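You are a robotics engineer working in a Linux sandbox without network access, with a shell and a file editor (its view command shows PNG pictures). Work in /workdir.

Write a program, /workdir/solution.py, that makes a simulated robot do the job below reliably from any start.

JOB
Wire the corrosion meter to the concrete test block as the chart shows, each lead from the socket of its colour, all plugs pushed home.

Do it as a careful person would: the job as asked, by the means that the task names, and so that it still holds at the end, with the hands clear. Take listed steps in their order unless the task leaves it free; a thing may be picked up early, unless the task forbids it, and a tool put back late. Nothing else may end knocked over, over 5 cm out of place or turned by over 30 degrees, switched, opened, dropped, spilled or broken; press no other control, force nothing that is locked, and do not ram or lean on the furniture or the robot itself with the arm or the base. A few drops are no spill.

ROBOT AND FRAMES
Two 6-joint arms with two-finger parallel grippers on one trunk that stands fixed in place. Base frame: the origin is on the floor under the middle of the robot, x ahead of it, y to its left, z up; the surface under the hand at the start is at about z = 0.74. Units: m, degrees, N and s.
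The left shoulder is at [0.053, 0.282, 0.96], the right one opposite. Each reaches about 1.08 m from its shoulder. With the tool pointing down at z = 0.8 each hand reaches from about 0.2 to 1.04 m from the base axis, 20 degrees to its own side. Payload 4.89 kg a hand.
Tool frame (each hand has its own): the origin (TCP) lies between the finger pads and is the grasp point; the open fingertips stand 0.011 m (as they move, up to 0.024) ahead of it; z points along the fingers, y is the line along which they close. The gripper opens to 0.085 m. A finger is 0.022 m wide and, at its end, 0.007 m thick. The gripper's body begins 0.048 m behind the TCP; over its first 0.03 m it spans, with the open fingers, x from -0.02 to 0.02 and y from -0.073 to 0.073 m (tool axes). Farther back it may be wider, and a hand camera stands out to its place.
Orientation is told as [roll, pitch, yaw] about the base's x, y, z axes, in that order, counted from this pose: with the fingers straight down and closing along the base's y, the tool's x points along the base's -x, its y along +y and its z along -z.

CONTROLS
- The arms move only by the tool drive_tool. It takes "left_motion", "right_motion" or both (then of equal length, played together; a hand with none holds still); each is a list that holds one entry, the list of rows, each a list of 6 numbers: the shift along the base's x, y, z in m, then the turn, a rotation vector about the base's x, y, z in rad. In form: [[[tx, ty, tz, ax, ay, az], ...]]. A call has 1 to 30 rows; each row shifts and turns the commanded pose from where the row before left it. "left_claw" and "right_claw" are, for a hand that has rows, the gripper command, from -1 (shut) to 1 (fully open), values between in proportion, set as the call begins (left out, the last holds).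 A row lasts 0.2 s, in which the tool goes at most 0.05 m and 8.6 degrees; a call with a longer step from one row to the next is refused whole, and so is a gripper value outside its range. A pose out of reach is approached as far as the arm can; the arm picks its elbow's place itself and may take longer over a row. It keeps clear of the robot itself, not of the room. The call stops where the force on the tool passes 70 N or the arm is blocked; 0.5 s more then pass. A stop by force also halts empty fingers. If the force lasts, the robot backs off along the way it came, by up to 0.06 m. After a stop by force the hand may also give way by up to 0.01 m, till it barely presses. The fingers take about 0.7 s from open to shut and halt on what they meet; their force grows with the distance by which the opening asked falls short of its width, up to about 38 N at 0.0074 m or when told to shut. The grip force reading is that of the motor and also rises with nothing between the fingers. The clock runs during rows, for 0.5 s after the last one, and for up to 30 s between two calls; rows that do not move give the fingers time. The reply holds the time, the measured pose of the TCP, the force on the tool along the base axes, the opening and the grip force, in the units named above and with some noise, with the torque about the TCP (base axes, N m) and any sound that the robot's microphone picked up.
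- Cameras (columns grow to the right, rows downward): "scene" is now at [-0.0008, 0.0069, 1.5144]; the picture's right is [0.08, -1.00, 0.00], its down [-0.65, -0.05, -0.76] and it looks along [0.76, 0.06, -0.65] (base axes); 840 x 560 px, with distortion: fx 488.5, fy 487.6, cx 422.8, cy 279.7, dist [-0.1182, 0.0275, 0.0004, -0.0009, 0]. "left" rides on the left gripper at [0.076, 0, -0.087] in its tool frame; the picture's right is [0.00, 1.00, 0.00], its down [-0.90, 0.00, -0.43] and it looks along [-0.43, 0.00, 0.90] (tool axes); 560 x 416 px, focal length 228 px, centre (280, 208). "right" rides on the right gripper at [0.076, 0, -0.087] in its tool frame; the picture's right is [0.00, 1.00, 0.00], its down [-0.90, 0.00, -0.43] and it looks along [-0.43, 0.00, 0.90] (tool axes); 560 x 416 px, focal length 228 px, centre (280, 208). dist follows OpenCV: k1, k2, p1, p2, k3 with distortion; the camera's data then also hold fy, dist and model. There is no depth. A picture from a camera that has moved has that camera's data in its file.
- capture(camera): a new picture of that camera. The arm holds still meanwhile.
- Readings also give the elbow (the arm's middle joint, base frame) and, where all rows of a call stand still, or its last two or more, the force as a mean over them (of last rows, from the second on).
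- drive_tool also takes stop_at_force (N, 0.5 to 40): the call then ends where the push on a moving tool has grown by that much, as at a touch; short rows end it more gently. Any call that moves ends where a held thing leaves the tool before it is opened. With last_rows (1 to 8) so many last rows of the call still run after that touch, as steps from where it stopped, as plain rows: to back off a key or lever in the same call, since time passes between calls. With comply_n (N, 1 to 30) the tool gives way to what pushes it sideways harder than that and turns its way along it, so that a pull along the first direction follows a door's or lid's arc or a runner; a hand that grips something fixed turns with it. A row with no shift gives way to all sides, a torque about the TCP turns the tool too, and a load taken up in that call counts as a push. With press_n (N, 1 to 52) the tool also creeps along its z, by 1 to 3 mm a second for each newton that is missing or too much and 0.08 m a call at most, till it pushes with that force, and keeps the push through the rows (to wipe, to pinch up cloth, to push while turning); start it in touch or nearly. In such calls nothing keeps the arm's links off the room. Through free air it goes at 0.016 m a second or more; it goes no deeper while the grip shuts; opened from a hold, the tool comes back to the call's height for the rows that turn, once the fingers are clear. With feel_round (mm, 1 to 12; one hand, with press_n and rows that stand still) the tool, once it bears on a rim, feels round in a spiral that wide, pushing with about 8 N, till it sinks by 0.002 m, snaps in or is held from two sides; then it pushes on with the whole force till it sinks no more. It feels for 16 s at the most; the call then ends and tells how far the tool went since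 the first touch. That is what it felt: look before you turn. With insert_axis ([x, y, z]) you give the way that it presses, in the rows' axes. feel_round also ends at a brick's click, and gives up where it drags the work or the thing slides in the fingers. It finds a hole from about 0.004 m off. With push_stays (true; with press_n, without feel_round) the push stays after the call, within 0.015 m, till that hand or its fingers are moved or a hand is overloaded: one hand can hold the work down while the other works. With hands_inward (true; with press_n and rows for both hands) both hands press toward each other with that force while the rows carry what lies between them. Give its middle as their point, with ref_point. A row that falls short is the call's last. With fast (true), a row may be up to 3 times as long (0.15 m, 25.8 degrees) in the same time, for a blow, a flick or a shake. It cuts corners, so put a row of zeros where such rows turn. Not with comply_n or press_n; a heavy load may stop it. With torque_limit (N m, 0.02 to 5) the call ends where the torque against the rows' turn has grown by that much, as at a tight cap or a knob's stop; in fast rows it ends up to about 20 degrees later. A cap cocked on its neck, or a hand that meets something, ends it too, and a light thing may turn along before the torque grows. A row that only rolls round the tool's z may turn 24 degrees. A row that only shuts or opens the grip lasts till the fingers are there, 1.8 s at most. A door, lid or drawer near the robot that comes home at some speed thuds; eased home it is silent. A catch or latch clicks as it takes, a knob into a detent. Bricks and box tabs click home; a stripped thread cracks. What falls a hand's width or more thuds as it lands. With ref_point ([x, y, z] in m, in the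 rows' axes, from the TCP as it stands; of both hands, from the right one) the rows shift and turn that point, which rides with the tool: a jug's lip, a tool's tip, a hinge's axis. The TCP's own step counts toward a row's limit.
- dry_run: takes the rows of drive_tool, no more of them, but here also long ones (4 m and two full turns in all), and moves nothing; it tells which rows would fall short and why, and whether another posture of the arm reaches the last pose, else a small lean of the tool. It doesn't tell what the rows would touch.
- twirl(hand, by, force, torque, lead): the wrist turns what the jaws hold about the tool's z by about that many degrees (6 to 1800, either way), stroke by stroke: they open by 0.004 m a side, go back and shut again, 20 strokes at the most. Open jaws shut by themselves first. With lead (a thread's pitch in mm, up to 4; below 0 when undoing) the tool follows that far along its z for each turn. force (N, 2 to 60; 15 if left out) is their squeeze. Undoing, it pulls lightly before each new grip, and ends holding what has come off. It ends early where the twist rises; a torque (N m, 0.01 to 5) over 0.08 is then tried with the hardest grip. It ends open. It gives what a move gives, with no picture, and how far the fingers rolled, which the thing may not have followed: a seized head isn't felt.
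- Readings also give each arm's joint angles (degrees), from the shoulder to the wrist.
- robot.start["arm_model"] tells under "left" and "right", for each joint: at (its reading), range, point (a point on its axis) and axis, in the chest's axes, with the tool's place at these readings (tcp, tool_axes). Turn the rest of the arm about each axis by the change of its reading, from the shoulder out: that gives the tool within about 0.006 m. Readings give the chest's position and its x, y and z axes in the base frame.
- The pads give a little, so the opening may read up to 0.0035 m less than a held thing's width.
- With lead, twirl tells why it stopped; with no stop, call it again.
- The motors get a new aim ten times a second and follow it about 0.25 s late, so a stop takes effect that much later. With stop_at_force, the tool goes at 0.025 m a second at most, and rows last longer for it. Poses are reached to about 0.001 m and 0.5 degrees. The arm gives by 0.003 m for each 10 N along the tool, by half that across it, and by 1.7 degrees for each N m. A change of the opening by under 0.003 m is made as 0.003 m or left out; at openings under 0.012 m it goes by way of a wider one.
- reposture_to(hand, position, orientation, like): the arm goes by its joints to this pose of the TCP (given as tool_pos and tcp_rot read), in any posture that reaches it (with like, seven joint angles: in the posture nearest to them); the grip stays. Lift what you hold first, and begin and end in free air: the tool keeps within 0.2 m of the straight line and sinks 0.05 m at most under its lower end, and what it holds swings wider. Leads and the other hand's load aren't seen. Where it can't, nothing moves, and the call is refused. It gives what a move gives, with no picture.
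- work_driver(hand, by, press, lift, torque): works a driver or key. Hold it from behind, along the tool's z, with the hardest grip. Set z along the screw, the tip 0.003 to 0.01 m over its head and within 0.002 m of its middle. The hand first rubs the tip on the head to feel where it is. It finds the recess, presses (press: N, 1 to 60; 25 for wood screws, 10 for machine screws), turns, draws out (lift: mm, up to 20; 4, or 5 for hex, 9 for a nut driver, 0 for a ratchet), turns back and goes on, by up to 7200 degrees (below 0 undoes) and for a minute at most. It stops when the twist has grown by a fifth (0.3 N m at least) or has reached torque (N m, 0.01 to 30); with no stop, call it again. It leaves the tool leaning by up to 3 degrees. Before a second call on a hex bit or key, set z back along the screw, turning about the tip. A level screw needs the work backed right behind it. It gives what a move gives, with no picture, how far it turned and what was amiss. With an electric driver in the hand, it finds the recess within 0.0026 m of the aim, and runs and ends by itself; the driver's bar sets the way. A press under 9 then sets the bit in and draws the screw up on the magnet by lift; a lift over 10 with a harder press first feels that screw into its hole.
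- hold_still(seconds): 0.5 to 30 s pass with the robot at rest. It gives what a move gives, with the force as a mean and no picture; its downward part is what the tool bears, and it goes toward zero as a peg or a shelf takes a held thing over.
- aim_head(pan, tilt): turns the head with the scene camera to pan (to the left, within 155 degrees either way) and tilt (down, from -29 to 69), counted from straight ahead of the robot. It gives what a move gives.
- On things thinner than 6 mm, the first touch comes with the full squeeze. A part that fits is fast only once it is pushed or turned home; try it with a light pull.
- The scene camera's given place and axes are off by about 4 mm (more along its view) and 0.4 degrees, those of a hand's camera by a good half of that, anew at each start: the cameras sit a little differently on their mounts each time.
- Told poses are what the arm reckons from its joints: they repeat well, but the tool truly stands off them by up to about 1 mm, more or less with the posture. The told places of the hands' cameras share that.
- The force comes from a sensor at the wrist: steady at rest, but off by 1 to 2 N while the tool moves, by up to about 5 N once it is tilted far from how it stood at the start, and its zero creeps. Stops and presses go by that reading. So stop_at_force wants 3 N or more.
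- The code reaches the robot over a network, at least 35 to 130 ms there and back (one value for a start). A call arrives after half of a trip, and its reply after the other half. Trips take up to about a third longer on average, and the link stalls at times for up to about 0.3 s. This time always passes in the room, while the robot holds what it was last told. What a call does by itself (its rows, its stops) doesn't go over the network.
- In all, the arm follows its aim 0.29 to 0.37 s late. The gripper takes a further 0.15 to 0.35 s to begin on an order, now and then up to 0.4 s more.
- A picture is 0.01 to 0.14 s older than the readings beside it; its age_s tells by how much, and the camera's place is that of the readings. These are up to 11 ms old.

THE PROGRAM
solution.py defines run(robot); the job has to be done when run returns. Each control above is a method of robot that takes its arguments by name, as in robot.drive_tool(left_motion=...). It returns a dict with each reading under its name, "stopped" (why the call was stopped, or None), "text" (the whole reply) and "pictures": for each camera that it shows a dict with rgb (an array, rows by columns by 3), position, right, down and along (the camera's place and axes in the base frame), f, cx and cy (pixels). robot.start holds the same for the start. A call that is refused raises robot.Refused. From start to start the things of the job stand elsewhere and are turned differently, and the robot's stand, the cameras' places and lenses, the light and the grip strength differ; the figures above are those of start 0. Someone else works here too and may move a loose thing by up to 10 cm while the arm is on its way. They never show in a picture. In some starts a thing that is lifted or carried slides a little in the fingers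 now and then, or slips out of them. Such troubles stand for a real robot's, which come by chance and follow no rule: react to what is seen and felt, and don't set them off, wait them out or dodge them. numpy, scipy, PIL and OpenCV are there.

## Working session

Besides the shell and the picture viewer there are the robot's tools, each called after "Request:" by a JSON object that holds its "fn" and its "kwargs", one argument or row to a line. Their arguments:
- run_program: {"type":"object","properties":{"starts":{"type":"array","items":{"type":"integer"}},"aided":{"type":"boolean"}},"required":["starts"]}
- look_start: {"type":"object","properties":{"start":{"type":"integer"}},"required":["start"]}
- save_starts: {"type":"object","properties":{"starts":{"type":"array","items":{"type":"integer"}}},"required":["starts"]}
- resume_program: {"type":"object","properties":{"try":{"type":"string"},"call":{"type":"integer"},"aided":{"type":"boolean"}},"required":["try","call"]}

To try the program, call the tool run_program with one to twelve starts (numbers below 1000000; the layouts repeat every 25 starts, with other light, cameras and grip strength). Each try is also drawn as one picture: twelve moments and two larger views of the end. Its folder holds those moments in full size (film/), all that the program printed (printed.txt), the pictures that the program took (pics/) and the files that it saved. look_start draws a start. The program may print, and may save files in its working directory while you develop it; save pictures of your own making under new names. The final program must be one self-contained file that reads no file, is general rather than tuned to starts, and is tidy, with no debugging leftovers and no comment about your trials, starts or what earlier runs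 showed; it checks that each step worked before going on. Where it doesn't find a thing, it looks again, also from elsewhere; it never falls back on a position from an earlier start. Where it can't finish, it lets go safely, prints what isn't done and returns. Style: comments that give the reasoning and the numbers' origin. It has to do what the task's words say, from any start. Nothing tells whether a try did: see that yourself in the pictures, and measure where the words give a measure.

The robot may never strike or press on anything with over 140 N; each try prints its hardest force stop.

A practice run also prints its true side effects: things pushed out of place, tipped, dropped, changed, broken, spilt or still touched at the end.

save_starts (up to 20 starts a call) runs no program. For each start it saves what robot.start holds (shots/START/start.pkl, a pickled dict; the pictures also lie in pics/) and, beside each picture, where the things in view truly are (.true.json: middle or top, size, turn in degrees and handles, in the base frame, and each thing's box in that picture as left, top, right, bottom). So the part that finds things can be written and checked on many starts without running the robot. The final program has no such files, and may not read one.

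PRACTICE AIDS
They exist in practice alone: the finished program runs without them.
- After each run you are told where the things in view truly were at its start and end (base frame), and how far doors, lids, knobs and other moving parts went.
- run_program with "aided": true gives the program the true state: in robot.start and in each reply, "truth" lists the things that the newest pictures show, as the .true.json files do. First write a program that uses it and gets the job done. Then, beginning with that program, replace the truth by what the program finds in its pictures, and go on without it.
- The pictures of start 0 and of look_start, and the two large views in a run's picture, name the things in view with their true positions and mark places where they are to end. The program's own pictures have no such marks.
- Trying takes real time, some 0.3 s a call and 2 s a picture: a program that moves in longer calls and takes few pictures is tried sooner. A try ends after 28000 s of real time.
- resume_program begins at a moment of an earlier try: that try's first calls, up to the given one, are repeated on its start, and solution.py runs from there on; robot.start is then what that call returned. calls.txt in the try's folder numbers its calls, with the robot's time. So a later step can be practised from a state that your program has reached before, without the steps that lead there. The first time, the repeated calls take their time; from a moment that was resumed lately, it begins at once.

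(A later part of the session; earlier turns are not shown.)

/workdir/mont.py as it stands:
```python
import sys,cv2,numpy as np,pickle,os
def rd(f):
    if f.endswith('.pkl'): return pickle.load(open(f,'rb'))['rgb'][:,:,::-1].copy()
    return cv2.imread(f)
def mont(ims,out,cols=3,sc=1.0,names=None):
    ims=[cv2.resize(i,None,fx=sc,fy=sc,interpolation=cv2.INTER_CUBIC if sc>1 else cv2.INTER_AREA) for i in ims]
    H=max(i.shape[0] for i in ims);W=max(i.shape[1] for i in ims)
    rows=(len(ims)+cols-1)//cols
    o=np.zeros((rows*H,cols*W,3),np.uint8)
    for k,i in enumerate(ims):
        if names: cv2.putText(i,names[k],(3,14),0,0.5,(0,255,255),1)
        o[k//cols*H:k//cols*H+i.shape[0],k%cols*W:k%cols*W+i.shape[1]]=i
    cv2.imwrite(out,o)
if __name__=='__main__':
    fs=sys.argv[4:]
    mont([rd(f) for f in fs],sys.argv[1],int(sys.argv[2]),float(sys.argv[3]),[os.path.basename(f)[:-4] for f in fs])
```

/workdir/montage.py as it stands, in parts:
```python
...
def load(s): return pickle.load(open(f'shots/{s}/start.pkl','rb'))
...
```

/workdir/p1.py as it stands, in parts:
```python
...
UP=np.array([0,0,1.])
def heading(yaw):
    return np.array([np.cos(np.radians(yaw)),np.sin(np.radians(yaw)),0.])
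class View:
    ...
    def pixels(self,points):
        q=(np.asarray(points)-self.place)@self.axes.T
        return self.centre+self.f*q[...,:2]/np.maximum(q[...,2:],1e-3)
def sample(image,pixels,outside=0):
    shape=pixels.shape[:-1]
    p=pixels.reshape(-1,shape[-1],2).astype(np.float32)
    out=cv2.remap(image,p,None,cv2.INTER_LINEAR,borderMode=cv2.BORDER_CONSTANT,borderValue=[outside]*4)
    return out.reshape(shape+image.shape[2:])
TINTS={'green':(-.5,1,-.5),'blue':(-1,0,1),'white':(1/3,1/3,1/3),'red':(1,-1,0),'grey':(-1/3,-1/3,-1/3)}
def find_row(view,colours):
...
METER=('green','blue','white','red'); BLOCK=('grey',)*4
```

Request:
{"fn": "run_program", "kwargs": {
  "starts": [2,4,8,13,14,22,16,18,35,44,46,37],
  "aided": true
}}

```text
start 2: the program ran to its end; ended at 41 s after 33 calls; force stops 0; side effects: none; picture: runs/007_start2/film.png
truly, at the start (base frame, m): meter lead middle [0.815, 0.071, 0.743]; banana plug middle [0.78, 0.359, 0.746], turned -142.0 degrees; banana plug middle [0.861, -0.215, 0.746], turned -34.0 degrees; meter lead middle [0.827, -0.034, 0.743]; banana plug middle [0.803, 0.256, 0.749], turned -166.0 degrees; banana plug middle [0.842, -0.325, 0.746], turned 6.0 degrees; meter lead middle [0.685, 0.114, 0.742]; banana plug middle [0.696, 0.407, 0.746], turned 64.0 degrees; banana plug middle [0.675, -0.179, 0.746], turned 92.0 degrees; meter lead middle [0.77, -0.022, 0.742]; banana plug middle [0.734, 0.268, 0.746], turned 73.0 degrees; banana plug middle [0.806, -0.313, 0.746], turned 133.0 degrees; guard rod middle [0.925, 0.523, 0.818], turned 90.0 degrees; spool spacer middle [0.719, 0.542, 0.747], turned 90.0 degrees; spool spacer middle [0.784, 0.573, 0.747], turned 90.0 degrees; guard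 rod middle [0.925, 0.581, 0.818], turned 90.0 degrees
truly, at the end (base frame, m): meter lead middle [0.815, 0.071, 0.743]; banana plug middle [0.78, 0.359, 0.746], turned -142.0 degrees; banana plug middle [0.861, -0.215, 0.746], turned -34.0 degrees; meter lead middle [0.827, -0.034, 0.743]; banana plug middle [0.803, 0.256, 0.749], turned -166.0 degrees; banana plug middle [0.842, -0.325, 0.746], turned 6.0 degrees; meter lead middle [0.685, 0.114, 0.742]; banana plug middle [0.696, 0.407, 0.746], turned 64.0 degrees; banana plug middle [0.675, -0.179, 0.746], turned 92.0 degrees; meter lead middle [0.77, -0.022, 0.742]; banana plug middle [0.734, 0.268, 0.746], turned 73.0 degrees; banana plug middle [0.806, -0.313, 0.746], turned 133.0 degrees; guard rod middle [0.925, 0.523, 0.818], turned 90.0 degrees; spool spacer middle [0.719, 0.542, 0.747], turned 90.0 degrees; guard rod middle [0.925, 0.581, 0.818], turned 90.0 degrees; spool spacer middle [0.784, 0.573, 0.747], turned 90.0 degrees
(np.float32(0.7863029), array([ 0.872, -0.19 ,  0.79 ]), 0)
(np.float32(0.4782353), array([0.87 , 0.132, 0.79 ]), 0)

start 4: the program ran to its end; ended at 38 s after 31 calls; force stops 0; side effects: none; picture: runs/007_start4/film.png
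truly, at the start (base frame, m): meter lead middle [0.733, 0.007, 0.742]; banana plug middle [0.685, 0.296, 0.746], turned 113.0 degrees; banana plug middle [0.786, -0.282, 0.746], turned 88.0 degrees; meter lead middle [0.76, 0.016, 0.743]; banana plug middle [0.792, 0.302, 0.746], turned -66.0 degrees; banana plug middle [0.738, -0.266, 0.746], turned 180.0 degrees; meter lead middle [0.621, -0.129, 0.742]; banana plug middle [0.614, 0.164, 0.746], turned 67.0 degrees; banana plug middle [0.628, -0.422, 0.746], turned 95.0 degrees; meter lead middle [0.806, -0.159, 0.742]; banana plug middle [0.791, 0.134, 0.746], turned 98.0 degrees; banana plug middle [0.823, -0.451, 0.746], turned 158.0 degrees
truly, at the end (base frame, m): meter lead middle [0.733, 0.007, 0.742]; banana plug middle [0.685, 0.296, 0.746], turned 113.0 degrees; banana plug middle [0.786, -0.282, 0.746], turned 88.0 degrees; meter lead middle [0.76, 0.016, 0.743]; banana plug middle [0.792, 0.302, 0.746], turned -66.0 degrees; banana plug middle [0.738, -0.266, 0.746], turned 180.0 degrees; meter lead middle [0.621, -0.129, 0.742]; banana plug middle [0.614, 0.164, 0.746], turned 67.0 degrees; banana plug middle [0.628, -0.422, 0.746], turned 95.0 degrees; meter lead middle [0.806, -0.159, 0.742]; banana plug middle [0.823, -0.451, 0.746], turned 158.0 degrees; guard rod middle [0.876, 0.472, 0.818], turned 90.0 degrees; spool spacer middle [0.67, 0.491, 0.747], turned 90.0 degrees; guard rod middle [0.876, 0.53, 0.818], turned 90.0 degrees; rod holder middle [0.875, 0.5, 0.76], turned -90.0 degrees; spool spacer middle [0.67, 0.553, 0.747], turned 90.0 degrees
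(np.float32(0.8133341), array([ 0.818, -0.234,  0.79 ]), 0)
(np.float32(0.51630056), array([0.816, 0.084, 0.79 ]), 0)

start 8: the program ran to its end; ended at 40 s after 35 calls; force stops 0; side effects: none; picture: runs/007_start8/film.png
truly, at the start (base frame, m): meter lead middle [0.654, -0.039, 0.743]; banana plug middle [0.644, 0.25, 0.746], turned 174.0 degrees; banana plug middle [0.667, -0.33, 0.746], turned -5.0 degrees; meter lead middle [0.767, -0.173, 0.742]; banana plug middle [0.784, 0.119, 0.746], turned 57.0 degrees; banana plug middle [0.75, -0.466, 0.746], turned 82.0 degrees; meter lead middle [0.637, -0.134, 0.743]; banana plug middle [0.651, 0.154, 0.75], turned 9.0 degrees; banana plug middle [0.634, -0.424, 0.746], turned -91.0 degrees; meter lead middle [0.742, -0.005, 0.742]; banana plug middle [0.758, 0.288, 0.746], turned 63.0 degrees; banana plug middle [0.725, -0.297, 0.746], turned 123.0 degrees
truly, at the end (base frame, m): meter lead middle [0.654, -0.039, 0.743]; banana plug middle [0.644, 0.25, 0.746], turned 174.0 degrees; banana plug middle [0.667, -0.33, 0.746], turned -5.0 degrees; meter lead middle [0.767, -0.173, 0.742]; banana plug middle [0.784, 0.119, 0.746], turned 57.0 degrees; banana plug middle [0.75, -0.466, 0.746], turned 82.0 degrees; meter lead middle [0.637, -0.134, 0.743]; banana plug middle [0.651, 0.154, 0.75], turned 9.0 degrees; banana plug middle [0.634, -0.424, 0.746], turned -91.0 degrees; meter lead middle [0.742, -0.005, 0.742]; banana plug middle [0.758, 0.288, 0.746], turned 63.0 degrees; banana plug middle [0.725, -0.297, 0.746], turned 123.0 degrees; guard rod middle [0.876, 0.421, 0.818], turned 90.0 degrees; spool spacer middle [0.67, 0.441, 0.747], turned 90.0 degrees; guard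 rod middle [0.876, 0.48, 0.818], turned 90.0 degrees; spool spacer middle [0.735, 0.472, 0.747], turned 90.0 degrees
(np.float32(0.8157981), array([ 0.818, -0.286,  0.79 ]), 0)
(np.float32(0.53349847), array([0.82 , 0.034, 0.79 ]), 0)

start 13: the program ran to its end; ended at 41 s after 35 calls; force stops 0; side effects: none; picture: runs/007_start13/film.png
truly, at the start (base frame, m): meter lead middle [0.688, 0.127, 0.742]; banana plug middle [0.716, 0.419, 0.746], turned 81.0 degrees; banana plug middle [0.66, -0.164, 0.746], turned 63.0 degrees; meter lead middle [0.782, 0.003, 0.742]; banana plug middle [0.763, 0.296, 0.746], turned 64.0 degrees; banana plug middle [0.8, -0.289, 0.746], turned 89.0 degrees; meter lead middle [0.703, -0.068, 0.743]; banana plug middle [0.651, 0.22, 0.746], turned 152.0 degrees; banana plug middle [0.735, -0.359, 0.746], turned 53.0 degrees; meter lead middle [0.705, -0.028, 0.742]; banana plug middle [0.72, 0.264, 0.746], turned 37.0 degrees; banana plug middle [0.69, -0.319, 0.746], turned 147.0 degrees
truly, at the end (base frame, m): meter lead middle [0.688, 0.127, 0.742]; banana plug middle [0.716, 0.419, 0.746], turned 81.0 degrees; banana plug middle [0.66, -0.164, 0.746], turned 63.0 degrees; meter lead middle [0.782, 0.003, 0.742]; banana plug middle [0.763, 0.296, 0.746], turned 64.0 degrees; banana plug middle [0.8, -0.289, 0.746], turned 89.0 degrees; meter lead middle [0.703, -0.068, 0.743]; banana plug middle [0.651, 0.22, 0.746], turned 152.0 degrees; banana plug middle [0.735, -0.359, 0.746], turned 53.0 degrees; meter lead middle [0.705, -0.028, 0.742]; banana plug middle [0.72, 0.264, 0.746], turned 37.0 degrees; banana plug middle [0.69, -0.319, 0.746], turned 147.0 degrees; guard rod middle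 [0.876, 0.571, 0.818], turned 90.0 degrees; guard rod middle [0.876, 0.63, 0.818], turned 90.0 degrees; spool spacer middle [0.735, 0.622, 0.747], turned 90.0 degrees; rod holder middle [0.875, 0.6, 0.76], turned -90.0 degrees
(np.float32(0.7710694), array([ 0.82 , -0.128,  0.79 ]), 0)
(np.float32(0.46184728), array([0.816, 0.182, 0.79 ]), 0)

start 14: the program ran to its end; ended at 41 s after 33 calls; force stops 0; side effects: none; picture: runs/007_start14/film.png
truly, at the start (base frame, m): meter lead middle [0.723, 0.061, 0.742]; banana plug middle [0.746, 0.353, 0.746], turned 80.0 degrees; banana plug middle [0.7, -0.231, 0.746], turned 67.0 degrees; meter lead middle [0.802, 0.005, 0.743]; banana plug middle [0.801, 0.295, 0.746], turned -143.0 degrees; banana plug middle [0.816, -0.284, 0.749], turned 1.0 degrees; meter lead middle [0.656, 0.084, 0.742]; banana plug middle [0.649, 0.377, 0.746], turned 68.0 degrees; banana plug middle [0.664, -0.209, 0.746], turned 95.0 degrees; meter lead middle [0.787, -0.08, 0.744]; banana plug middle [0.785, 0.208, 0.746], turned -27.0 degrees; banana plug middle [0.811, -0.37, 0.746], turned 140.0 degrees; spool spacer middle [0.719, 0.542, 0.747], turned 90.0 degrees; guard rod middle [0.925, 0.523, 0.818], turned 90.0 degrees; spool spacer middle [0.784, 0.573, 0.747], turned 90.0 degrees
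truly, at the end (base frame, m): meter lead middle [0.723, 0.061, 0.742]; banana plug middle [0.746, 0.353, 0.746], turned 80.0 degrees; banana plug middle [0.7, -0.231, 0.746], turned 67.0 degrees; meter lead middle [0.802, 0.005, 0.743]; banana plug middle [0.801, 0.295, 0.746], turned -143.0 degrees; banana plug middle [0.816, -0.284, 0.749], turned 1.0 degrees; meter lead middle [0.656, 0.084, 0.742]; banana plug middle [0.649, 0.377, 0.746], turned 68.0 degrees; banana plug middle [0.664, -0.209, 0.746], turned 95.0 degrees; meter lead middle [0.787, -0.08, 0.744]; banana plug middle [0.785, 0.208, 0.746], turned -27.0 degrees; banana plug middle [0.811, -0.37, 0.746], turned 140.0 degrees; guard rod middle [0.925, 0.523, 0.818], turned 90.0 degrees; spool spacer middle [0.719, 0.542, 0.747], turned 90.0 degrees; guard rod middle [0.925, 0.581, 0.818], turned 90.0 degrees; spool spacer middle [0.784, 0.573, 0.747], turned 90.0 degrees
(np.float32(0.8903792), array([ 0.864, -0.186,  0.79 ]), 0)
(np.float32(0.6241604), array([0.868, 0.134, 0.79 ]), 0)

start 22: the program ran to its end; ended at 40 s after 33 calls; force stops 0; side effects: none; picture: runs/007_start22/film.png
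truly, at the start (base frame, m): meter lead middle [0.725, -0.174, 0.742]; banana plug middle [0.677, 0.115, 0.746], turned 89.0 degrees; banana plug middle [0.772, -0.463, 0.746], turned 79.0 degrees; meter lead middle [0.735, 0.04, 0.743]; banana plug middle [0.696, 0.325, 0.746], turned -8.0 degrees; banana plug middle [0.796, -0.231, 0.747], turned -55.0 degrees; meter lead middle [0.648, -0.1, 0.742]; banana plug middle [0.619, 0.192, 0.746], turned 72.0 degrees; banana plug middle [0.677, -0.391, 0.746], turned 100.0 degrees; meter lead middle [0.768, -0.065, 0.743]; banana plug middle [0.773, 0.225, 0.746], turned 101.0 degrees; banana plug middle [0.768, -0.357, 0.746], turned 166.0 degrees; guard rod middle [0.876, 0.471, 0.818], turned 90.0 degrees; spool spacer middle [0.67, 0.491, 0.747], turned 90.0 degrees
truly, at the end (base frame, m): meter lead middle [0.725, -0.174, 0.742]; banana plug middle [0.677, 0.115, 0.746], turned 89.0 degrees; banana plug middle [0.772, -0.463, 0.746], turned 79.0 degrees; meter lead middle [0.735, 0.04, 0.743]; banana plug middle [0.696, 0.325, 0.746], turned -8.0 degrees; banana plug middle [0.796, -0.231, 0.747], turned -55.0 degrees; meter lead middle [0.648, -0.1, 0.742]; banana plug middle [0.619, 0.192, 0.746], turned 72.0 degrees; banana plug middle [0.677, -0.391, 0.746], turned 100.0 degrees; meter lead middle [0.768, -0.065, 0.743]; banana plug middle [0.773, 0.225, 0.746], turned 101.0 degrees; banana plug middle [0.768, -0.357, 0.746], turned 166.0 degrees; guard rod middle [0.876, 0.471, 0.818], turned 90.0 degrees; spool spacer middle [0.67, 0.491, 0.747], turned 90.0 degrees; guard rod middle [0.876, 0.53, 0.818], turned 90.0 degrees; spool spacer middle [0.735, 0.522, 0.747], turned 90.0 degrees
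(np.float32(0.7666443), array([ 0.822, -0.232,  0.79 ]), 0)
(np.float32(0.5825794), array([0.818, 0.086, 0.79 ]), 0)

start 16: the program ran to its end; ended at 43 s after 37 calls; force stops 0; side effects: none; picture: runs/007_start16/film.png
truly, at the start (base frame, m): meter lead middle [0.684, 0.126, 0.743]; banana plug middle [0.663, 0.416, 0.746], turned 177.0 degrees; banana plug middle [0.705, -0.165, 0.746], turned 2.0 degrees; meter lead middle [0.854, 0.15, 0.742]; banana plug middle [0.848, 0.443, 0.746], turned 62.0 degrees; banana plug middle [0.86, -0.143, 0.746], turned 86.0 degrees; meter lead middle [0.673, 0.024, 0.742]; banana plug middle [0.702, 0.315, 0.746], turned 46.0 degrees; banana plug middle [0.665, -0.27, 0.746], turned 91.0 degrees; meter lead middle [0.765, 0.024, 0.742]; banana plug middle [0.776, 0.317, 0.746], turned 64.0 degrees; banana plug middle [0.756, -0.269, 0.746], turned 124.0 degrees; spool spacer middle [0.72, 0.591, 0.747], turned 90.0 degrees; spool spacer middle [0.72, 0.653, 0.747], turned 90.0 degrees; spool spacer middle [0.785, 0.622, 0.747], turned 90.0 degrees; guard rod middle [0.926, 0.572, 0.818], turned 90.0 degrees
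truly, at the end (base frame, m): meter lead middle [0.684, 0.126, 0.743]; banana plug middle [0.663, 0.416, 0.746], turned 177.0 degrees; banana plug middle [0.705, -0.165, 0.746], turned 2.0 degrees; meter lead middle [0.854, 0.15, 0.742]; banana plug middle [0.848, 0.443, 0.746], turned 62.0 degrees; banana plug middle [0.86, -0.143, 0.746], turned 86.0 degrees; meter lead middle [0.673, 0.024, 0.742]; banana plug middle [0.702, 0.315, 0.746], turned 46.0 degrees; banana plug middle [0.665, -0.27, 0.746], turned 91.0 degrees; meter lead middle [0.765, 0.024, 0.742]; banana plug middle [0.776, 0.317, 0.746], turned 64.0 degrees; banana plug middle [0.756, -0.269, 0.746], turned 124.0 degrees; guard rod middle [0.926, 0.572, 0.818], turned 90.0 degrees; spool spacer middle [0.72, 0.591, 0.747], turned 90.0 degrees; guard rod middle [0.926, 0.63, 0.818], turned 90.0 degrees; spool spacer middle [0.785, 0.622, 0.747], turned 90.0 degrees
(np.float32(0.80918777), array([ 0.864, -0.138,  0.79 ]), 0)
(np.float32(0.5448994), array([0.872, 0.184, 0.79 ]), 0)

start 18: the program ran to its end; ended at 42 s after 35 calls; force stops 0; side effects: none; picture: runs/007_start18/film.png
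truly, at the start (base frame, m): meter lead middle [0.66, 0.012, 0.743]; banana plug middle [0.646, 0.301, 0.746], turned -128.0 degrees; banana plug middle [0.675, -0.277, 0.746], turned -177.0 degrees; meter lead middle [0.76, 0.061, 0.742]; banana plug middle [0.8, 0.342, 0.746], turned -7.0 degrees; banana plug middle [0.702, -0.213, 0.746], turned 17.0 degrees; meter lead middle [0.668, -0.126, 0.746]; banana plug middle [0.646, 0.161, 0.747], turned -90.0 degrees; banana plug middle [0.666, -0.412, 0.746], turned -49.0 degrees; meter lead middle [0.769, -0.061, 0.743]; banana plug middle [0.803, 0.221, 0.746], turned 140.0 degrees; banana plug middle [0.726, -0.342, 0.746], turned -130.0 degrees; spool spacer middle [0.67, 0.491, 0.747], turned 90.0 degrees; spool spacer middle [0.735, 0.522, 0.747], turned 90.0 degrees; spool spacer middle [0.67, 0.553, 0.747], turned 90.0 degrees
truly, at the end (base frame, m): meter lead middle [0.66, 0.012, 0.743]; banana plug middle [0.646, 0.301, 0.746], turned -128.0 degrees; banana plug middle [0.675, -0.277, 0.746], turned -177.0 degrees; meter lead middle [0.76, 0.061, 0.742]; banana plug middle [0.8, 0.342, 0.746], turned -7.0 degrees; banana plug middle [0.702, -0.213, 0.746], turned 17.0 degrees; meter lead middle [0.668, -0.126, 0.746]; banana plug middle [0.646, 0.161, 0.747], turned -90.0 degrees; banana plug middle [0.666, -0.412, 0.746], turned -49.0 degrees; meter lead middle [0.769, -0.061, 0.743]; banana plug middle [0.803, 0.221, 0.746], turned 140.0 degrees; banana plug middle [0.726, -0.342, 0.746], turned -130.0 degrees; spool spacer middle [0.67, 0.491, 0.747], turned 90.0 degrees; guard rod middle [0.876, 0.53, 0.818], turned 90.0 degrees; rod holder middle [0.875, 0.5, 0.76], turned -90.0 degrees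; spool spacer middle [0.735, 0.584, 0.747], turned 90.0 degrees
(np.float32(0.82885224), array([ 0.82 , -0.236,  0.79 ]), 0)
(np.float32(0.51467776), array([0.818, 0.086, 0.79 ]), 0)

start 35: the program ran to its end; ended at 38 s after 35 calls; force stops 0; side effects: none; picture: runs/007_start35/film.png
truly, at the start (base frame, m): meter lead middle [0.721, -0.231, 0.746]; banana plug middle [0.794, 0.052, 0.746], turned -102.0 degrees; banana plug middle [0.655, -0.518, 0.746], turned -17.0 degrees; meter lead middle [0.708, -0.082, 0.745]; banana plug middle [0.656, 0.206, 0.746], turned 14.0 degrees; banana plug middle [0.756, -0.367, 0.746], turned -159.0 degrees; meter lead middle [0.611, -0.22, 0.742]; banana plug middle [0.604, 0.073, 0.746], turned 67.0 degrees; banana plug middle [0.619, -0.513, 0.746], turned 95.0 degrees; meter lead middle [0.749, -0.076, 0.743]; banana plug middle [0.758, 0.216, 0.746], turned 38.0 degrees; banana plug middle [0.723, -0.367, 0.747], turned -93.0 degrees; spool spacer middle [0.67, 0.391, 0.747], turned 90.0 degrees; spool spacer middle [0.67, 0.453, 0.747], turned 90.0 degrees; spool spacer middle [0.735, 0.422, 0.747], turned 90.0 degrees
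truly, at the end (base frame, m): meter lead middle [0.721, -0.231, 0.746]; banana plug middle [0.794, 0.052, 0.746], turned -102.0 degrees; banana plug middle [0.655, -0.518, 0.746], turned -17.0 degrees; meter lead middle [0.708, -0.082, 0.745]; banana plug middle [0.656, 0.206, 0.746], turned 14.0 degrees; banana plug middle [0.756, -0.367, 0.746], turned -159.0 degrees; meter lead middle [0.611, -0.22, 0.742]; banana plug middle [0.604, 0.073, 0.746], turned 67.0 degrees; banana plug middle [0.619, -0.513, 0.746], turned 95.0 degrees; meter lead middle [0.749, -0.076, 0.743]; banana plug middle [0.758, 0.216, 0.746], turned 38.0 degrees; banana plug middle [0.723, -0.367, 0.747], turned -93.0 degrees; guard rod middle [0.876, 0.372, 0.818], turned 90.0 degrees; spool spacer middle [0.67, 0.391, 0.747], turned 90.0 degrees; guard rod middle [0.876, 0.43, 0.818], turned 90.0 degrees; spool spacer middle [0.735, 0.422, 0.747], turned 90.0 degrees
(np.float32(0.668987), array([ 0.814, -0.334,  0.79 ]), 0)
(np.float32(0.52987933), array([ 0.822, -0.014,  0.79 ]), 0)

start 44: the program ran to its end; ended at 40 s after 33 calls; force stops 0; side effects: none; picture: runs/007_start44/film.png
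truly, at the start (base frame, m): meter lead middle [0.757, -0.092, 0.742]; banana plug middle [0.708, 0.197, 0.746], turned 107.0 degrees; banana plug middle [0.805, -0.381, 0.746], turned 98.0 degrees; meter lead middle [0.713, -0.076, 0.744]; banana plug middle [0.666, 0.21, 0.746], turned -21.0 degrees; banana plug middle [0.764, -0.361, 0.747], turned -75.0 degrees; meter lead middle [0.627, -0.209, 0.742]; banana plug middle [0.614, 0.084, 0.746], turned 69.0 degrees; banana plug middle [0.639, -0.502, 0.746], turned 96.0 degrees; meter lead middle [0.741, -0.259, 0.742]; banana plug middle [0.717, 0.028, 0.746], turned -66.0 degrees; banana plug middle [0.764, -0.549, 0.746], turned -180.0 degrees; spool spacer middle [0.67, 0.391, 0.747], turned 90.0 degrees
truly, at the end (base frame, m): meter lead middle [0.757, -0.092, 0.742]; banana plug middle [0.708, 0.197, 0.746], turned 107.0 degrees; banana plug middle [0.805, -0.381, 0.746], turned 98.0 degrees; meter lead middle [0.713, -0.076, 0.744]; banana plug middle [0.666, 0.21, 0.746], turned -21.0 degrees; banana plug middle [0.764, -0.361, 0.747], turned -75.0 degrees; meter lead middle [0.627, -0.209, 0.742]; banana plug middle [0.614, 0.084, 0.746], turned 69.0 degrees; banana plug middle [0.639, -0.502, 0.746], turned 96.0 degrees; meter lead middle [0.741, -0.259, 0.742]; banana plug middle [0.717, 0.028, 0.746], turned -66.0 degrees; banana plug middle [0.764, -0.549, 0.746], turned -180.0 degrees; guard rod middle [0.876, 0.371, 0.818], turned 90.0 degrees; spool spacer middle [0.67, 0.391, 0.747], turned 90.0 degrees; guard rod middle [0.876, 0.43, 0.818], turned 90.0 degrees; spool spacer middle [0.735, 0.422, 0.747], turned 90.0 degrees
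(np.float32(0.73832726), array([ 0.82 , -0.336,  0.79 ]), 0)
(np.float32(0.47190467), array([ 0.816, -0.012,  0.79 ]), 0)

start 46: the program ran to its end; ended at 38 s after 33 calls; force stops 0; side effects: none; picture: runs/007_start46/film.png
truly, at the start (base frame, m): meter lead middle [0.704, 0.048, 0.742]; banana plug middle [0.735, 0.339, 0.746], turned 127.0 degrees; banana plug middle [0.672, -0.243, 0.746], turned 68.0 degrees; meter lead middle [0.779, 0.006, 0.742]; banana plug middle [0.778, 0.299, 0.746], turned 59.0 degrees; banana plug middle [0.78, -0.287, 0.746], turned 84.0 degrees; meter lead middle [0.641, -0.1, 0.742]; banana plug middle [0.646, 0.193, 0.746], turned 70.0 degrees; banana plug middle [0.637, -0.393, 0.746], turned 92.0 degrees; meter lead middle [0.744, -0.144, 0.743]; banana plug middle [0.663, 0.133, 0.747], turned -59.0 degrees; banana plug middle [0.788, -0.433, 0.746], turned 174.0 degrees
truly, at the end (base frame, m): meter lead middle [0.704, 0.048, 0.742]; banana plug middle [0.735, 0.339, 0.746], turned 127.0 degrees; banana plug middle [0.672, -0.243, 0.746], turned 68.0 degrees; meter lead middle [0.779, 0.006, 0.742]; banana plug middle [0.778, 0.299, 0.746], turned 59.0 degrees; banana plug middle [0.78, -0.287, 0.746], turned 84.0 degrees; meter lead middle [0.641, -0.1, 0.742]; banana plug middle [0.646, 0.193, 0.746], turned 70.0 degrees; banana plug middle [0.637, -0.393, 0.746], turned 92.0 degrees; meter lead middle [0.744, -0.144, 0.743]; banana plug middle [0.663, 0.133, 0.747], turned -59.0 degrees; banana plug middle [0.788, -0.433, 0.746], turned 174.0 degrees; guard rod middle [0.876, 0.471, 0.818], turned 90.0 degrees; spool spacer middle [0.67, 0.491, 0.747], turned 90.0 degrees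; guard rod middle [0.876, 0.53, 0.818], turned 90.0 degrees; spool spacer middle [0.735, 0.522, 0.747], turned 90.0 degrees
(np.float32(0.8140064), array([ 0.82 , -0.234,  0.79 ]), 0)
(np.float32(0.5449572), array([0.816, 0.084, 0.79 ]), 0)

start 37: the program ran to its end; ended at 39 s after 35 calls; force stops 0; side effects: none; picture: runs/007_start37/film.png
truly, at the start (base frame, m): meter lead middle [0.695, 0.101, 0.744]; banana plug middle [0.713, 0.39, 0.746], turned -9.0 degrees; banana plug middle [0.673, -0.187, 0.749], turned -178.0 degrees; meter lead middle [0.75, 0.077, 0.742]; banana plug middle [0.757, 0.37, 0.746], turned 78.0 degrees; banana plug middle [0.704, -0.21, 0.746], turned 34.0 degrees; meter lead middle [0.686, -0.03, 0.743]; banana plug middle [0.684, 0.257, 0.747], turned -90.0 degrees; banana plug middle [0.684, -0.32, 0.746], turned -38.0 degrees; meter lead middle [0.77, -0.1, 0.742]; banana plug middle [0.776, 0.193, 0.746], turned 67.0 degrees; banana plug middle [0.762, -0.393, 0.746], turned 125.0 degrees
truly, at the end (base frame, m): meter lead middle [0.695, 0.101, 0.744]; banana plug middle [0.713, 0.39, 0.746], turned -9.0 degrees; banana plug middle [0.673, -0.187, 0.749], turned -178.0 degrees; meter lead middle [0.75, 0.077, 0.742]; banana plug middle [0.757, 0.37, 0.746], turned 78.0 degrees; banana plug middle [0.704, -0.21, 0.746], turned 34.0 degrees; meter lead middle [0.686, -0.03, 0.743]; banana plug middle [0.684, 0.257, 0.747], turned -90.0 degrees; banana plug middle [0.684, -0.32, 0.746], turned -38.0 degrees; meter lead middle [0.77, -0.1, 0.742]; banana plug middle [0.776, 0.193, 0.746], turned 67.0 degrees; banana plug middle [0.762, -0.393, 0.746], turned 125.0 degrees; guard rod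 middle [0.876, 0.521, 0.818], turned 90.0 degrees; spool spacer middle [0.67, 0.541, 0.747], turned 90.0 degrees; guard rod middle [0.876, 0.58, 0.818], turned 90.0 degrees; spool spacer middle [0.735, 0.572, 0.747], turned 90.0 degrees
(np.float32(0.7922823), array([ 0.82, -0.19,  0.79]), 0)
(np.float32(0.502369), array([0.82 , 0.134, 0.79 ]), 0)
```

```bash
cd /workdir; ls runs; cat runs/0{07,08,09,1?}_*/printed.txt
```

```text
003_start0
004_start0
005_start0
006_start11
007_start13
007_start14
007_start16
007_start18
007_start2
007_start22
007_start35
007_start37
007_start4
007_start44
007_start46
007_start8
(np.float32(0.7710694), array([ 0.82 , -0.128,  0.79 ]), 0)
(np.float32(0.46184728), array([0.816, 0.182, 0.79 ]), 0)
(np.float32(0.8903792), array([ 0.864, -0.186,  0.79 ]), 0)
(np.float32(0.6241604), array([0.868, 0.134, 0.79 ]), 0)
(np.float32(0.80918777), array([ 0.864, -0.138,  0.79 ]), 0)
(np.float32(0.5448994), array([0.872, 0.184, 0.79 ]), 0)
(np.float32(0.82885224), array([ 0.82 , -0.236,  0.79 ]), 0)
(np.float32(0.51467776), array([0.818, 0.086, 0.79 ]), 0)
(np.float32(0.7863029), array([ 0.872, -0.19 ,  0.79 ]), 0)
(np.float32(0.4782353), array([0.87 , 0.132, 0.79 ]), 0)
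(np.float32(0.7666443), array([ 0.822, -0.232,  0.79 ]), 0)
(np.float32(0.5825794), array([0.818, 0.086, 0.79 ]), 0)
(np.float32(0.668987), array([ 0.814, -0.334,  0.79 ]), 0)
(np.float32(0.52987933), array([ 0.822, -0.014,  0.79 ]), 0)
(np.float32(0.7922823), array([ 0.82, -0.19,  0.79]), 0)
(np.float32(0.502369), array([0.82 , 0.134, 0.79 ]), 0)
(np.float32(0.8133341), array([ 0.818, -0.234,  0.79 ]), 0)
(np.float32(0.51630056), array([0.816, 0.084, 0.79 ]), 0)
(np.float32(0.73832726), array([ 0.82 , -0.336,  0.79 ]), 0)
(np.float32(0.47190467), array([ 0.816, -0.012,  0.79 ]), 0)
(np.float32(0.8140064), array([ 0.82 , -0.234,  0.79 ]), 0)
(np.float32(0.5449572), array([0.816, 0.084, 0.79 ]), 0)
(np.float32(0.8157981), array([ 0.818, -0.286,  0.79 ]), 0)
(np.float32(0.53349847), array([0.82 , 0.034, 0.79 ]), 0)cat: 'runs/008_*/printed.txt': No such file or directory
cat: 'runs/009_*/printed.txt': No such file or directory
cat: 'runs/01?_*/printed.txt': No such file or directory
```

```bash
cd /workdir; python3 mont.py v/a.png 4 0.8 $(for s in 2 8 13 14 22 18 35 37; do ls runs/007_start$s/shot*survey*; done); python3 mont.py v/b.png 4 0.8 $(for s in 13 14 22; do ls runs/007_start$s/shot*chart* runs/007_start$s/shot*left_fingers* runs/007_start$s/shot003* runs/007_start$s/shot007*; done)
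```

```text
(no output)
```

View /workdir/v/a.png

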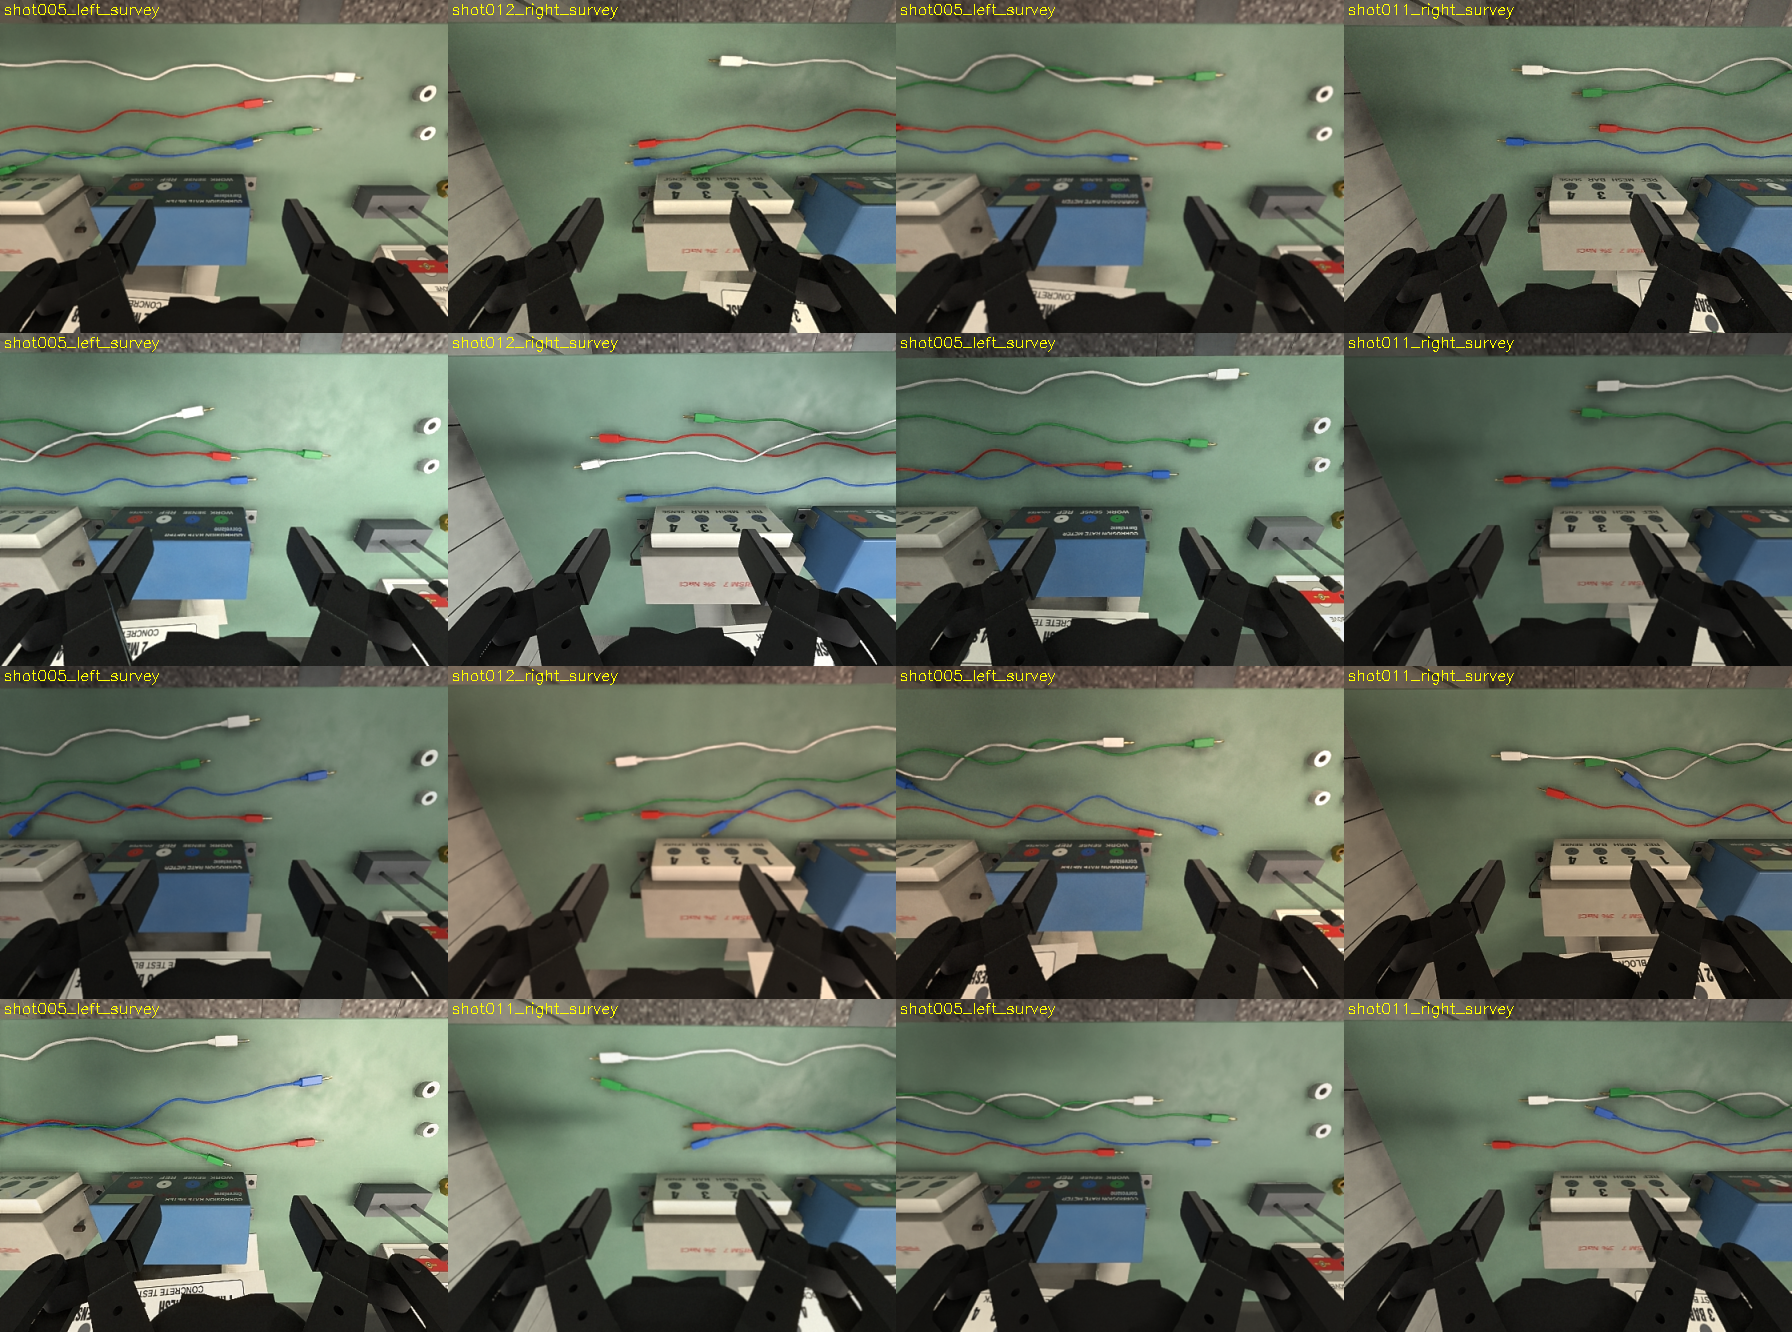

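View /workdir/v/b.png

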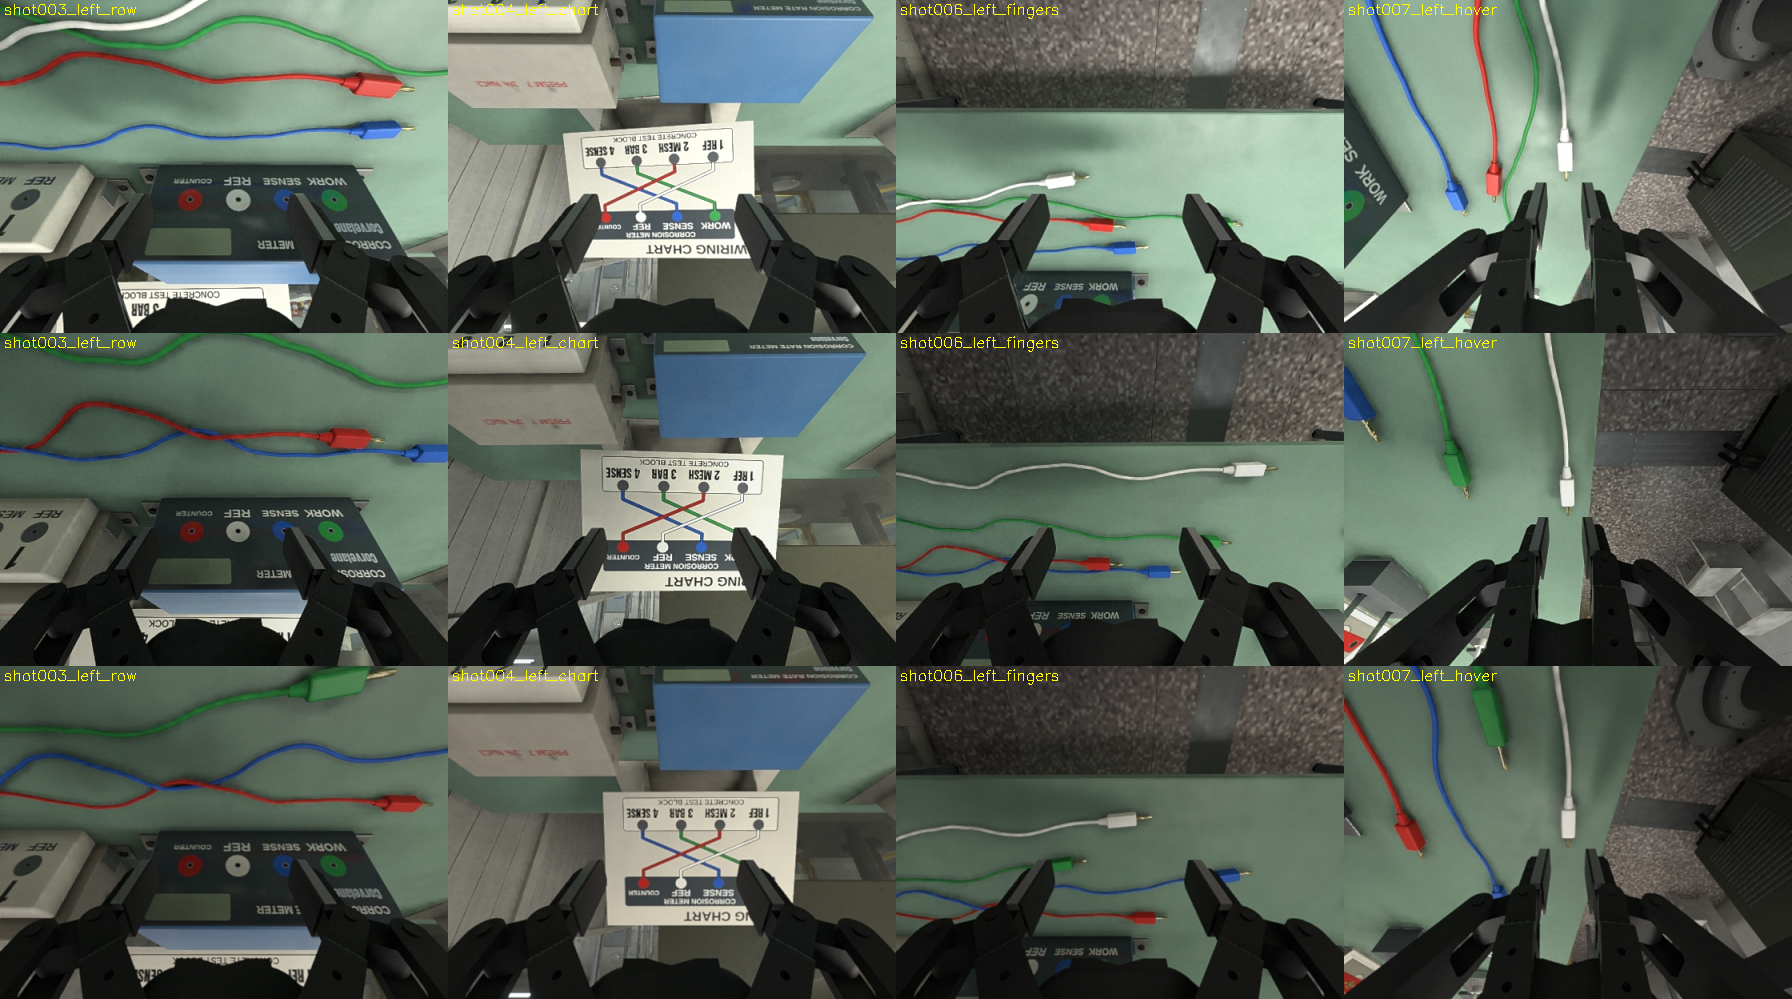

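```bash
cd /workdir; cat > p2.py <<'E'
from p1 import *
CAMERA=np.array([0.076,0,-0.087])
CAMERA_AXES=np.array([[0,1,0],[-0.903,0,-0.4296],[-0.4296,0,0.903]])
def steps_along(image,pixels,normals,reach):
    """Offset (px) and height of the steepest rise of image along each normal."""
    t=np.arange(-reach-1,reach+1.01,0.25)
    profile=sample(image,pixels[:,None]+t[:,None]*normals[:,None],np.nan)
    rise=np.nan_to_num(profile[:,8:]-profile[:,:-8])
    peak=rise.max(1)
    k=rise.argmax(1)
    near=np.abs(np.arange(rise.shape[1])-k[:,None])<=8
    w=np.maximum(rise-0.6*peak[:,None],0)*near+1e-9
    return (w*t[4:-4]).sum(1)/w.sum(1),peak
def unit(v): return v/np.linalg.norm(v,axis=-1,keepdims=True)
def pad_outline(g):
    tip,inner,far,tip2=g
    pts=[];out=[]
    for s in(1,-1):
        for t in np.linspace(0,1,8):
            pts+=[(0.011,s*(0.044+0.004*t),tip),(0.005-0.011*t,s*inner,tip2),(-0.011,s*far,0.003-0.018*t)]
            out+=[(0,0,1),(0,-s,0),(0,-s,0)]
    return np.array(pts),np.array(out,float),np.tile([(0,1,0),(1,0,0),(0,0,1)],(16,1))
def mount_error(views,g=(0.008,0.0425,0.0425,0.008)):
    grey=np.mean([v.rgb.mean(2) for v in views],0).astype(np.float32)
    grey=cv2.GaussianBlur(grey,(0,0),0.6)
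    pts,out,run=pad_outline(g)
    def px(p,shift):
        q=(p-CAMERA)@CAMERA_AXES.T-shift
        return views[0].centre+views[0].f*q[...,:2]/q[...,2:]
    z=np.zeros(3)
    t=unit(px(pts+1e-4*run,z)-px(pts,z)); n=t[:,::-1]*[1,-1]
    n*=np.sign(((px(pts+1e-4*out,z)-px(pts,z))*n).sum(1))[:,None]
    r=np.arange(-0.007,0.0071,0.0005)
    shifts=np.stack(np.meshgrid(r,r,r[::2]),-1).reshape(-1,1,3)
    p=px(pts,shifts); lg=np.log(grey+20)
    shift=shifts[(sample(lg,p+1.5*n)-sample(lg,p-1.5*n)).sum(1).argmax(),0]
    for _ in range(2):
        p=px(pts,shift); off,peak=steps_along(grey,p,n,2.5)
        fit=least_squares(lambda s:((px(pts,s)-p)*n).sum(1)-off,shift,loss='soft_l1',f_scale=0.2,x_scale=1e-3)
        shift=fit.x
    return shift,fit.fun,peak
def row_points(row):
    return row[:3]+np.outer(1.5-np.arange(4),PITCH*heading(row[3]+90))
def refine_row(views,colours,row):
    a=np.arange(24)*np.pi/12
    def rims(row,radius):
        ring=np.outer(np.cos(a),heading(row[3]+90))+np.outer(np.sin(a),UP)
        return row_points(row)[:,None]+radius*ring
    x=np.r_[row,DISC]
    for reach in(6,3,2):
        seen=[]
        for v in views:
            for k,c in enumerate(colours):
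                p=v.pixels(rims(x,x[4])[k]); t=unit(np.roll(p,1,0)-np.roll(p,-1,0)); n=t[:,::-1]*[1,-1]
                n*=np.sign(((p-p.mean(0))*n).sum(1))[:,None]
                if p[:,1].max()>238 and np.abs(p[:,0]-280).max()>68 or np.abs(p[:,0]-280).max()>270: continue
                off,peak=steps_along((-v.rgb@np.float32(TINTS[c])),p,n,reach)
                seen.append((v,k,p+off[:,None]*n,n))
        fit=least_squares(lambda x:np.concatenate([((v.pixels(rims(x,x[4])[k])-p)*n).sum(1) for v,k,p,n in seen]),x,loss='soft_l1',f_scale=0.3,x_scale=[1e-3]*3+[1,1e-3])
        x=fit.x
    return x,np.median(np.abs(fit.fun)),len(seen)
E
cat > t2.py <<'E'
from p2 import *
import glob,pickle,sys
np.set_printoptions(precision=2,suppress=True,linewidth=150)
G=(0.008,0.0425,0.0425,0.008)
E=[];S=[];RES=[]
for d in sorted(glob.glob('runs/007*')):
    for h,c in(('left',METER),('right',BLOCK)):
        P=lambda tag:[pickle.load(open(f,'rb')) for f in sorted(glob.glob(f'{d}/shot*{h}_{tag}.pkl'))]
        vs=[View(p) for t in('over','survey','fingers') for p in P(t)]
        sh,res,peak=mount_error(vs,G)
        _,ctr,yaw=find_row(View(P('over')[0],sh),c)
        true=np.array([round((ctr[0]-0.82)/0.05)*0.05+0.82,round((ctr[1]-(0.085 if h=='left' else -0.235))/0.05)*0.05+(0.085 if h=='left' else -0.235),0.79])
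        x0,_,_=refine_row([View(p) for p in P('row')],c,np.r_[ctr,yaw])
        x,r,n=refine_row([View(p,sh) for p in P('row')],c,np.r_[ctr,yaw])
        print(d[9:],h,'shift',sh*1e3,'res',np.abs(res).mean().round(2),'raw',(x0[:3]-true)*1e3,'cal',(x[:3]-true)*1e3,x[3:]*[1,1e3],round(r,2),n)
        E.append((x[:3]-true)*1e3);S.append(sh*1e3);RES.append(res.reshape(-1,3).mean(0))
E=np.array(E);print(E[::2].mean(0),E[::2].std(0),E[1::2].mean(0),E[1::2].std(0),np.mean(S,0),np.std(S,0),np.mean(RES,0))
E
python3 t2.py
```

```text
start13 left shift [2.48 1.37 3.55] res 0.91 raw [-6.88 -3.69  2.15] cal [-3.27 -1.21  0.92] [ 0.03 12.66] 0.06 4
start13 right shift [-1.58 -0.41 -0.88] res 0.88 raw [-1.38  3.35  1.3 ] cal [-2.32  1.77  1.55] [ 0.32 12.51] 0.11 4
start14 left shift [ 1.8   1.75 -4.71] res 0.66 raw [ 1.27 -1.2  -2.09] cal [-1.24  0.6   2.27] [ 0.26 12.6 ] 0.06 4
start14 right shift [ 1.01  1.56 -2.82] res 0.8 raw [-2.28 -0.06 -2.11] cal [-3.46  0.96  0.89] [ 0.18 12.45] 0.05 4
start16 left shift [0.85 1.58 1.65] res 0.28 raw [-2.04 -0.37  2.56] cal [0.24 0.47 2.73] [ 0.08 12.53] 0.06 4
start16 right shift [ 0.42  4.56 -2.08] res 0.55 raw [-3.45 -1.08 -4.04] cal [-2.14 -0.66  0.8 ] [-0.15 12.5 ] 0.06 4
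start18 left shift [-0.41  1.38 -1.49] res 0.65 raw [-1.5   1.26 -0.06] cal [-1.77  0.85  1.95] [ 0.18 12.65] 0.07 4
start18 right shift [ 0.26  2.52 -2.95] res 0.85 raw [ 0.66  0.42 -1.28] cal [-0.04  0.67  2.55] [-0.1  12.54] 0.06 4
start2 left shift [ 3.46 -2.69 -2.34] res 0.83 raw [ 0.57 -2.08  1.49] cal [-2.96  1.38  0.92] [-0.04 12.65] 0.08 4
start2 right shift [ 3.55 -1.29 -2.72] res 0.73 raw [ 1.23 -4.14  0.85] cal [-1.68 -0.59  1.58] [-0.01 12.45] 0.09 4
start22 left shift [0.2  3.13 1.54] res 0.6 raw [-3.25  1.01  1.4 ] cal [-0.07  1.21  2.83] [-0.22 12.69] 0.08 4
start22 right shift [-1.3  -1.32  1.59] res 0.85 raw [-2.44  1.17  3.97] cal [-2.04 -0.13  1.93] [ 0.08 12.26] 0.12 4
start35 left shift [-1.05 -0.88 -0.89] res 0.83 raw [-0.54  1.84  2.24] cal [-1.77  0.78  2.12] [-0.03 12.55] 0.11 4
start35 right shift [-0.99  5.23 -3.76] res 0.72 raw [-0.59  0.33 -5.15] cal [-0.2  -0.67  1.3 ] [-0.17 12.37] 0.11 4
start37 left shift [ 0.91  3.23 -4.57] res 0.7 raw [ 2.26  0.06 -1.11] cal [0.79 0.98 4.28] [-0.1  12.65] 0.08 4
start37 right shift [ 0.88  4.38 -3.68] res 0.56 raw [ 0.52 -3.3  -2.46] cal [ 0.47 -2.4   3.26] [-0.46 12.45] 0.08 4
start4 left shift [ 1.09  2.09 -6.6 ] res 0.59 raw [ 2.25 -0.7  -5.06] cal [-1.51  0.38  0.76] [-0.04 12.83] 0.11 4
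start4 right shift [-0.51  0.68  0.55] res 0.84 raw [-2.36  0.41  0.56] cal [-1.51 -0.11  0.74] [-0.17 12.42] 0.07 4
start44 left shift [-0.96  2.89 -0.65] res 0.5 raw [-2.45  2.08 -1.09] cal [-1.11  1.12  1.56] [-0.2  12.64] 0.06 4
start44 right shift [-0.14 -0.03 -3.54] res 0.82 raw [ 1.19 -0.36 -1.18] cal [-1.56 -0.51  1.05] [-0.03 12.32] 0.06 4
start46 left shift [-0.9   2.24 -3.53] res 0.69 raw [-0.6  -0.44 -2.7 ] cal [-1.9  -1.34  1.28] [ 0.36 12.72] 0.18 4
start46 right shift [-0.83 -0.54  1.04] res 0.89 raw [-2.67  1.08  1.98] cal [-2.21  0.26  0.91] [-0.23 12.37] 0.08 4
start8 left shift [-0.08 -0.77 -1.86] res 0.88 raw [ 0.6  -0.8   0.81] cal [-1.31 -0.88  1.4 ] [-0.27 12.73] 0.1 4
start8 right shift [-0.29 -0.05 -5.62] res 0.8 raw [ 1.44 -0.81 -3.48] cal [-2.89 -1.08  0.06] [ 0.01 12.51] 0.07 4
[-1.32  0.36  1.92] [1.15 0.92 0.97] [-1.63 -0.21  1.38] [1.13 1.02 0.83] [ 0.33  1.28 -1.87] [1.38 2.01 2.5 ] [ 0.26 -0.16  1.19]
```

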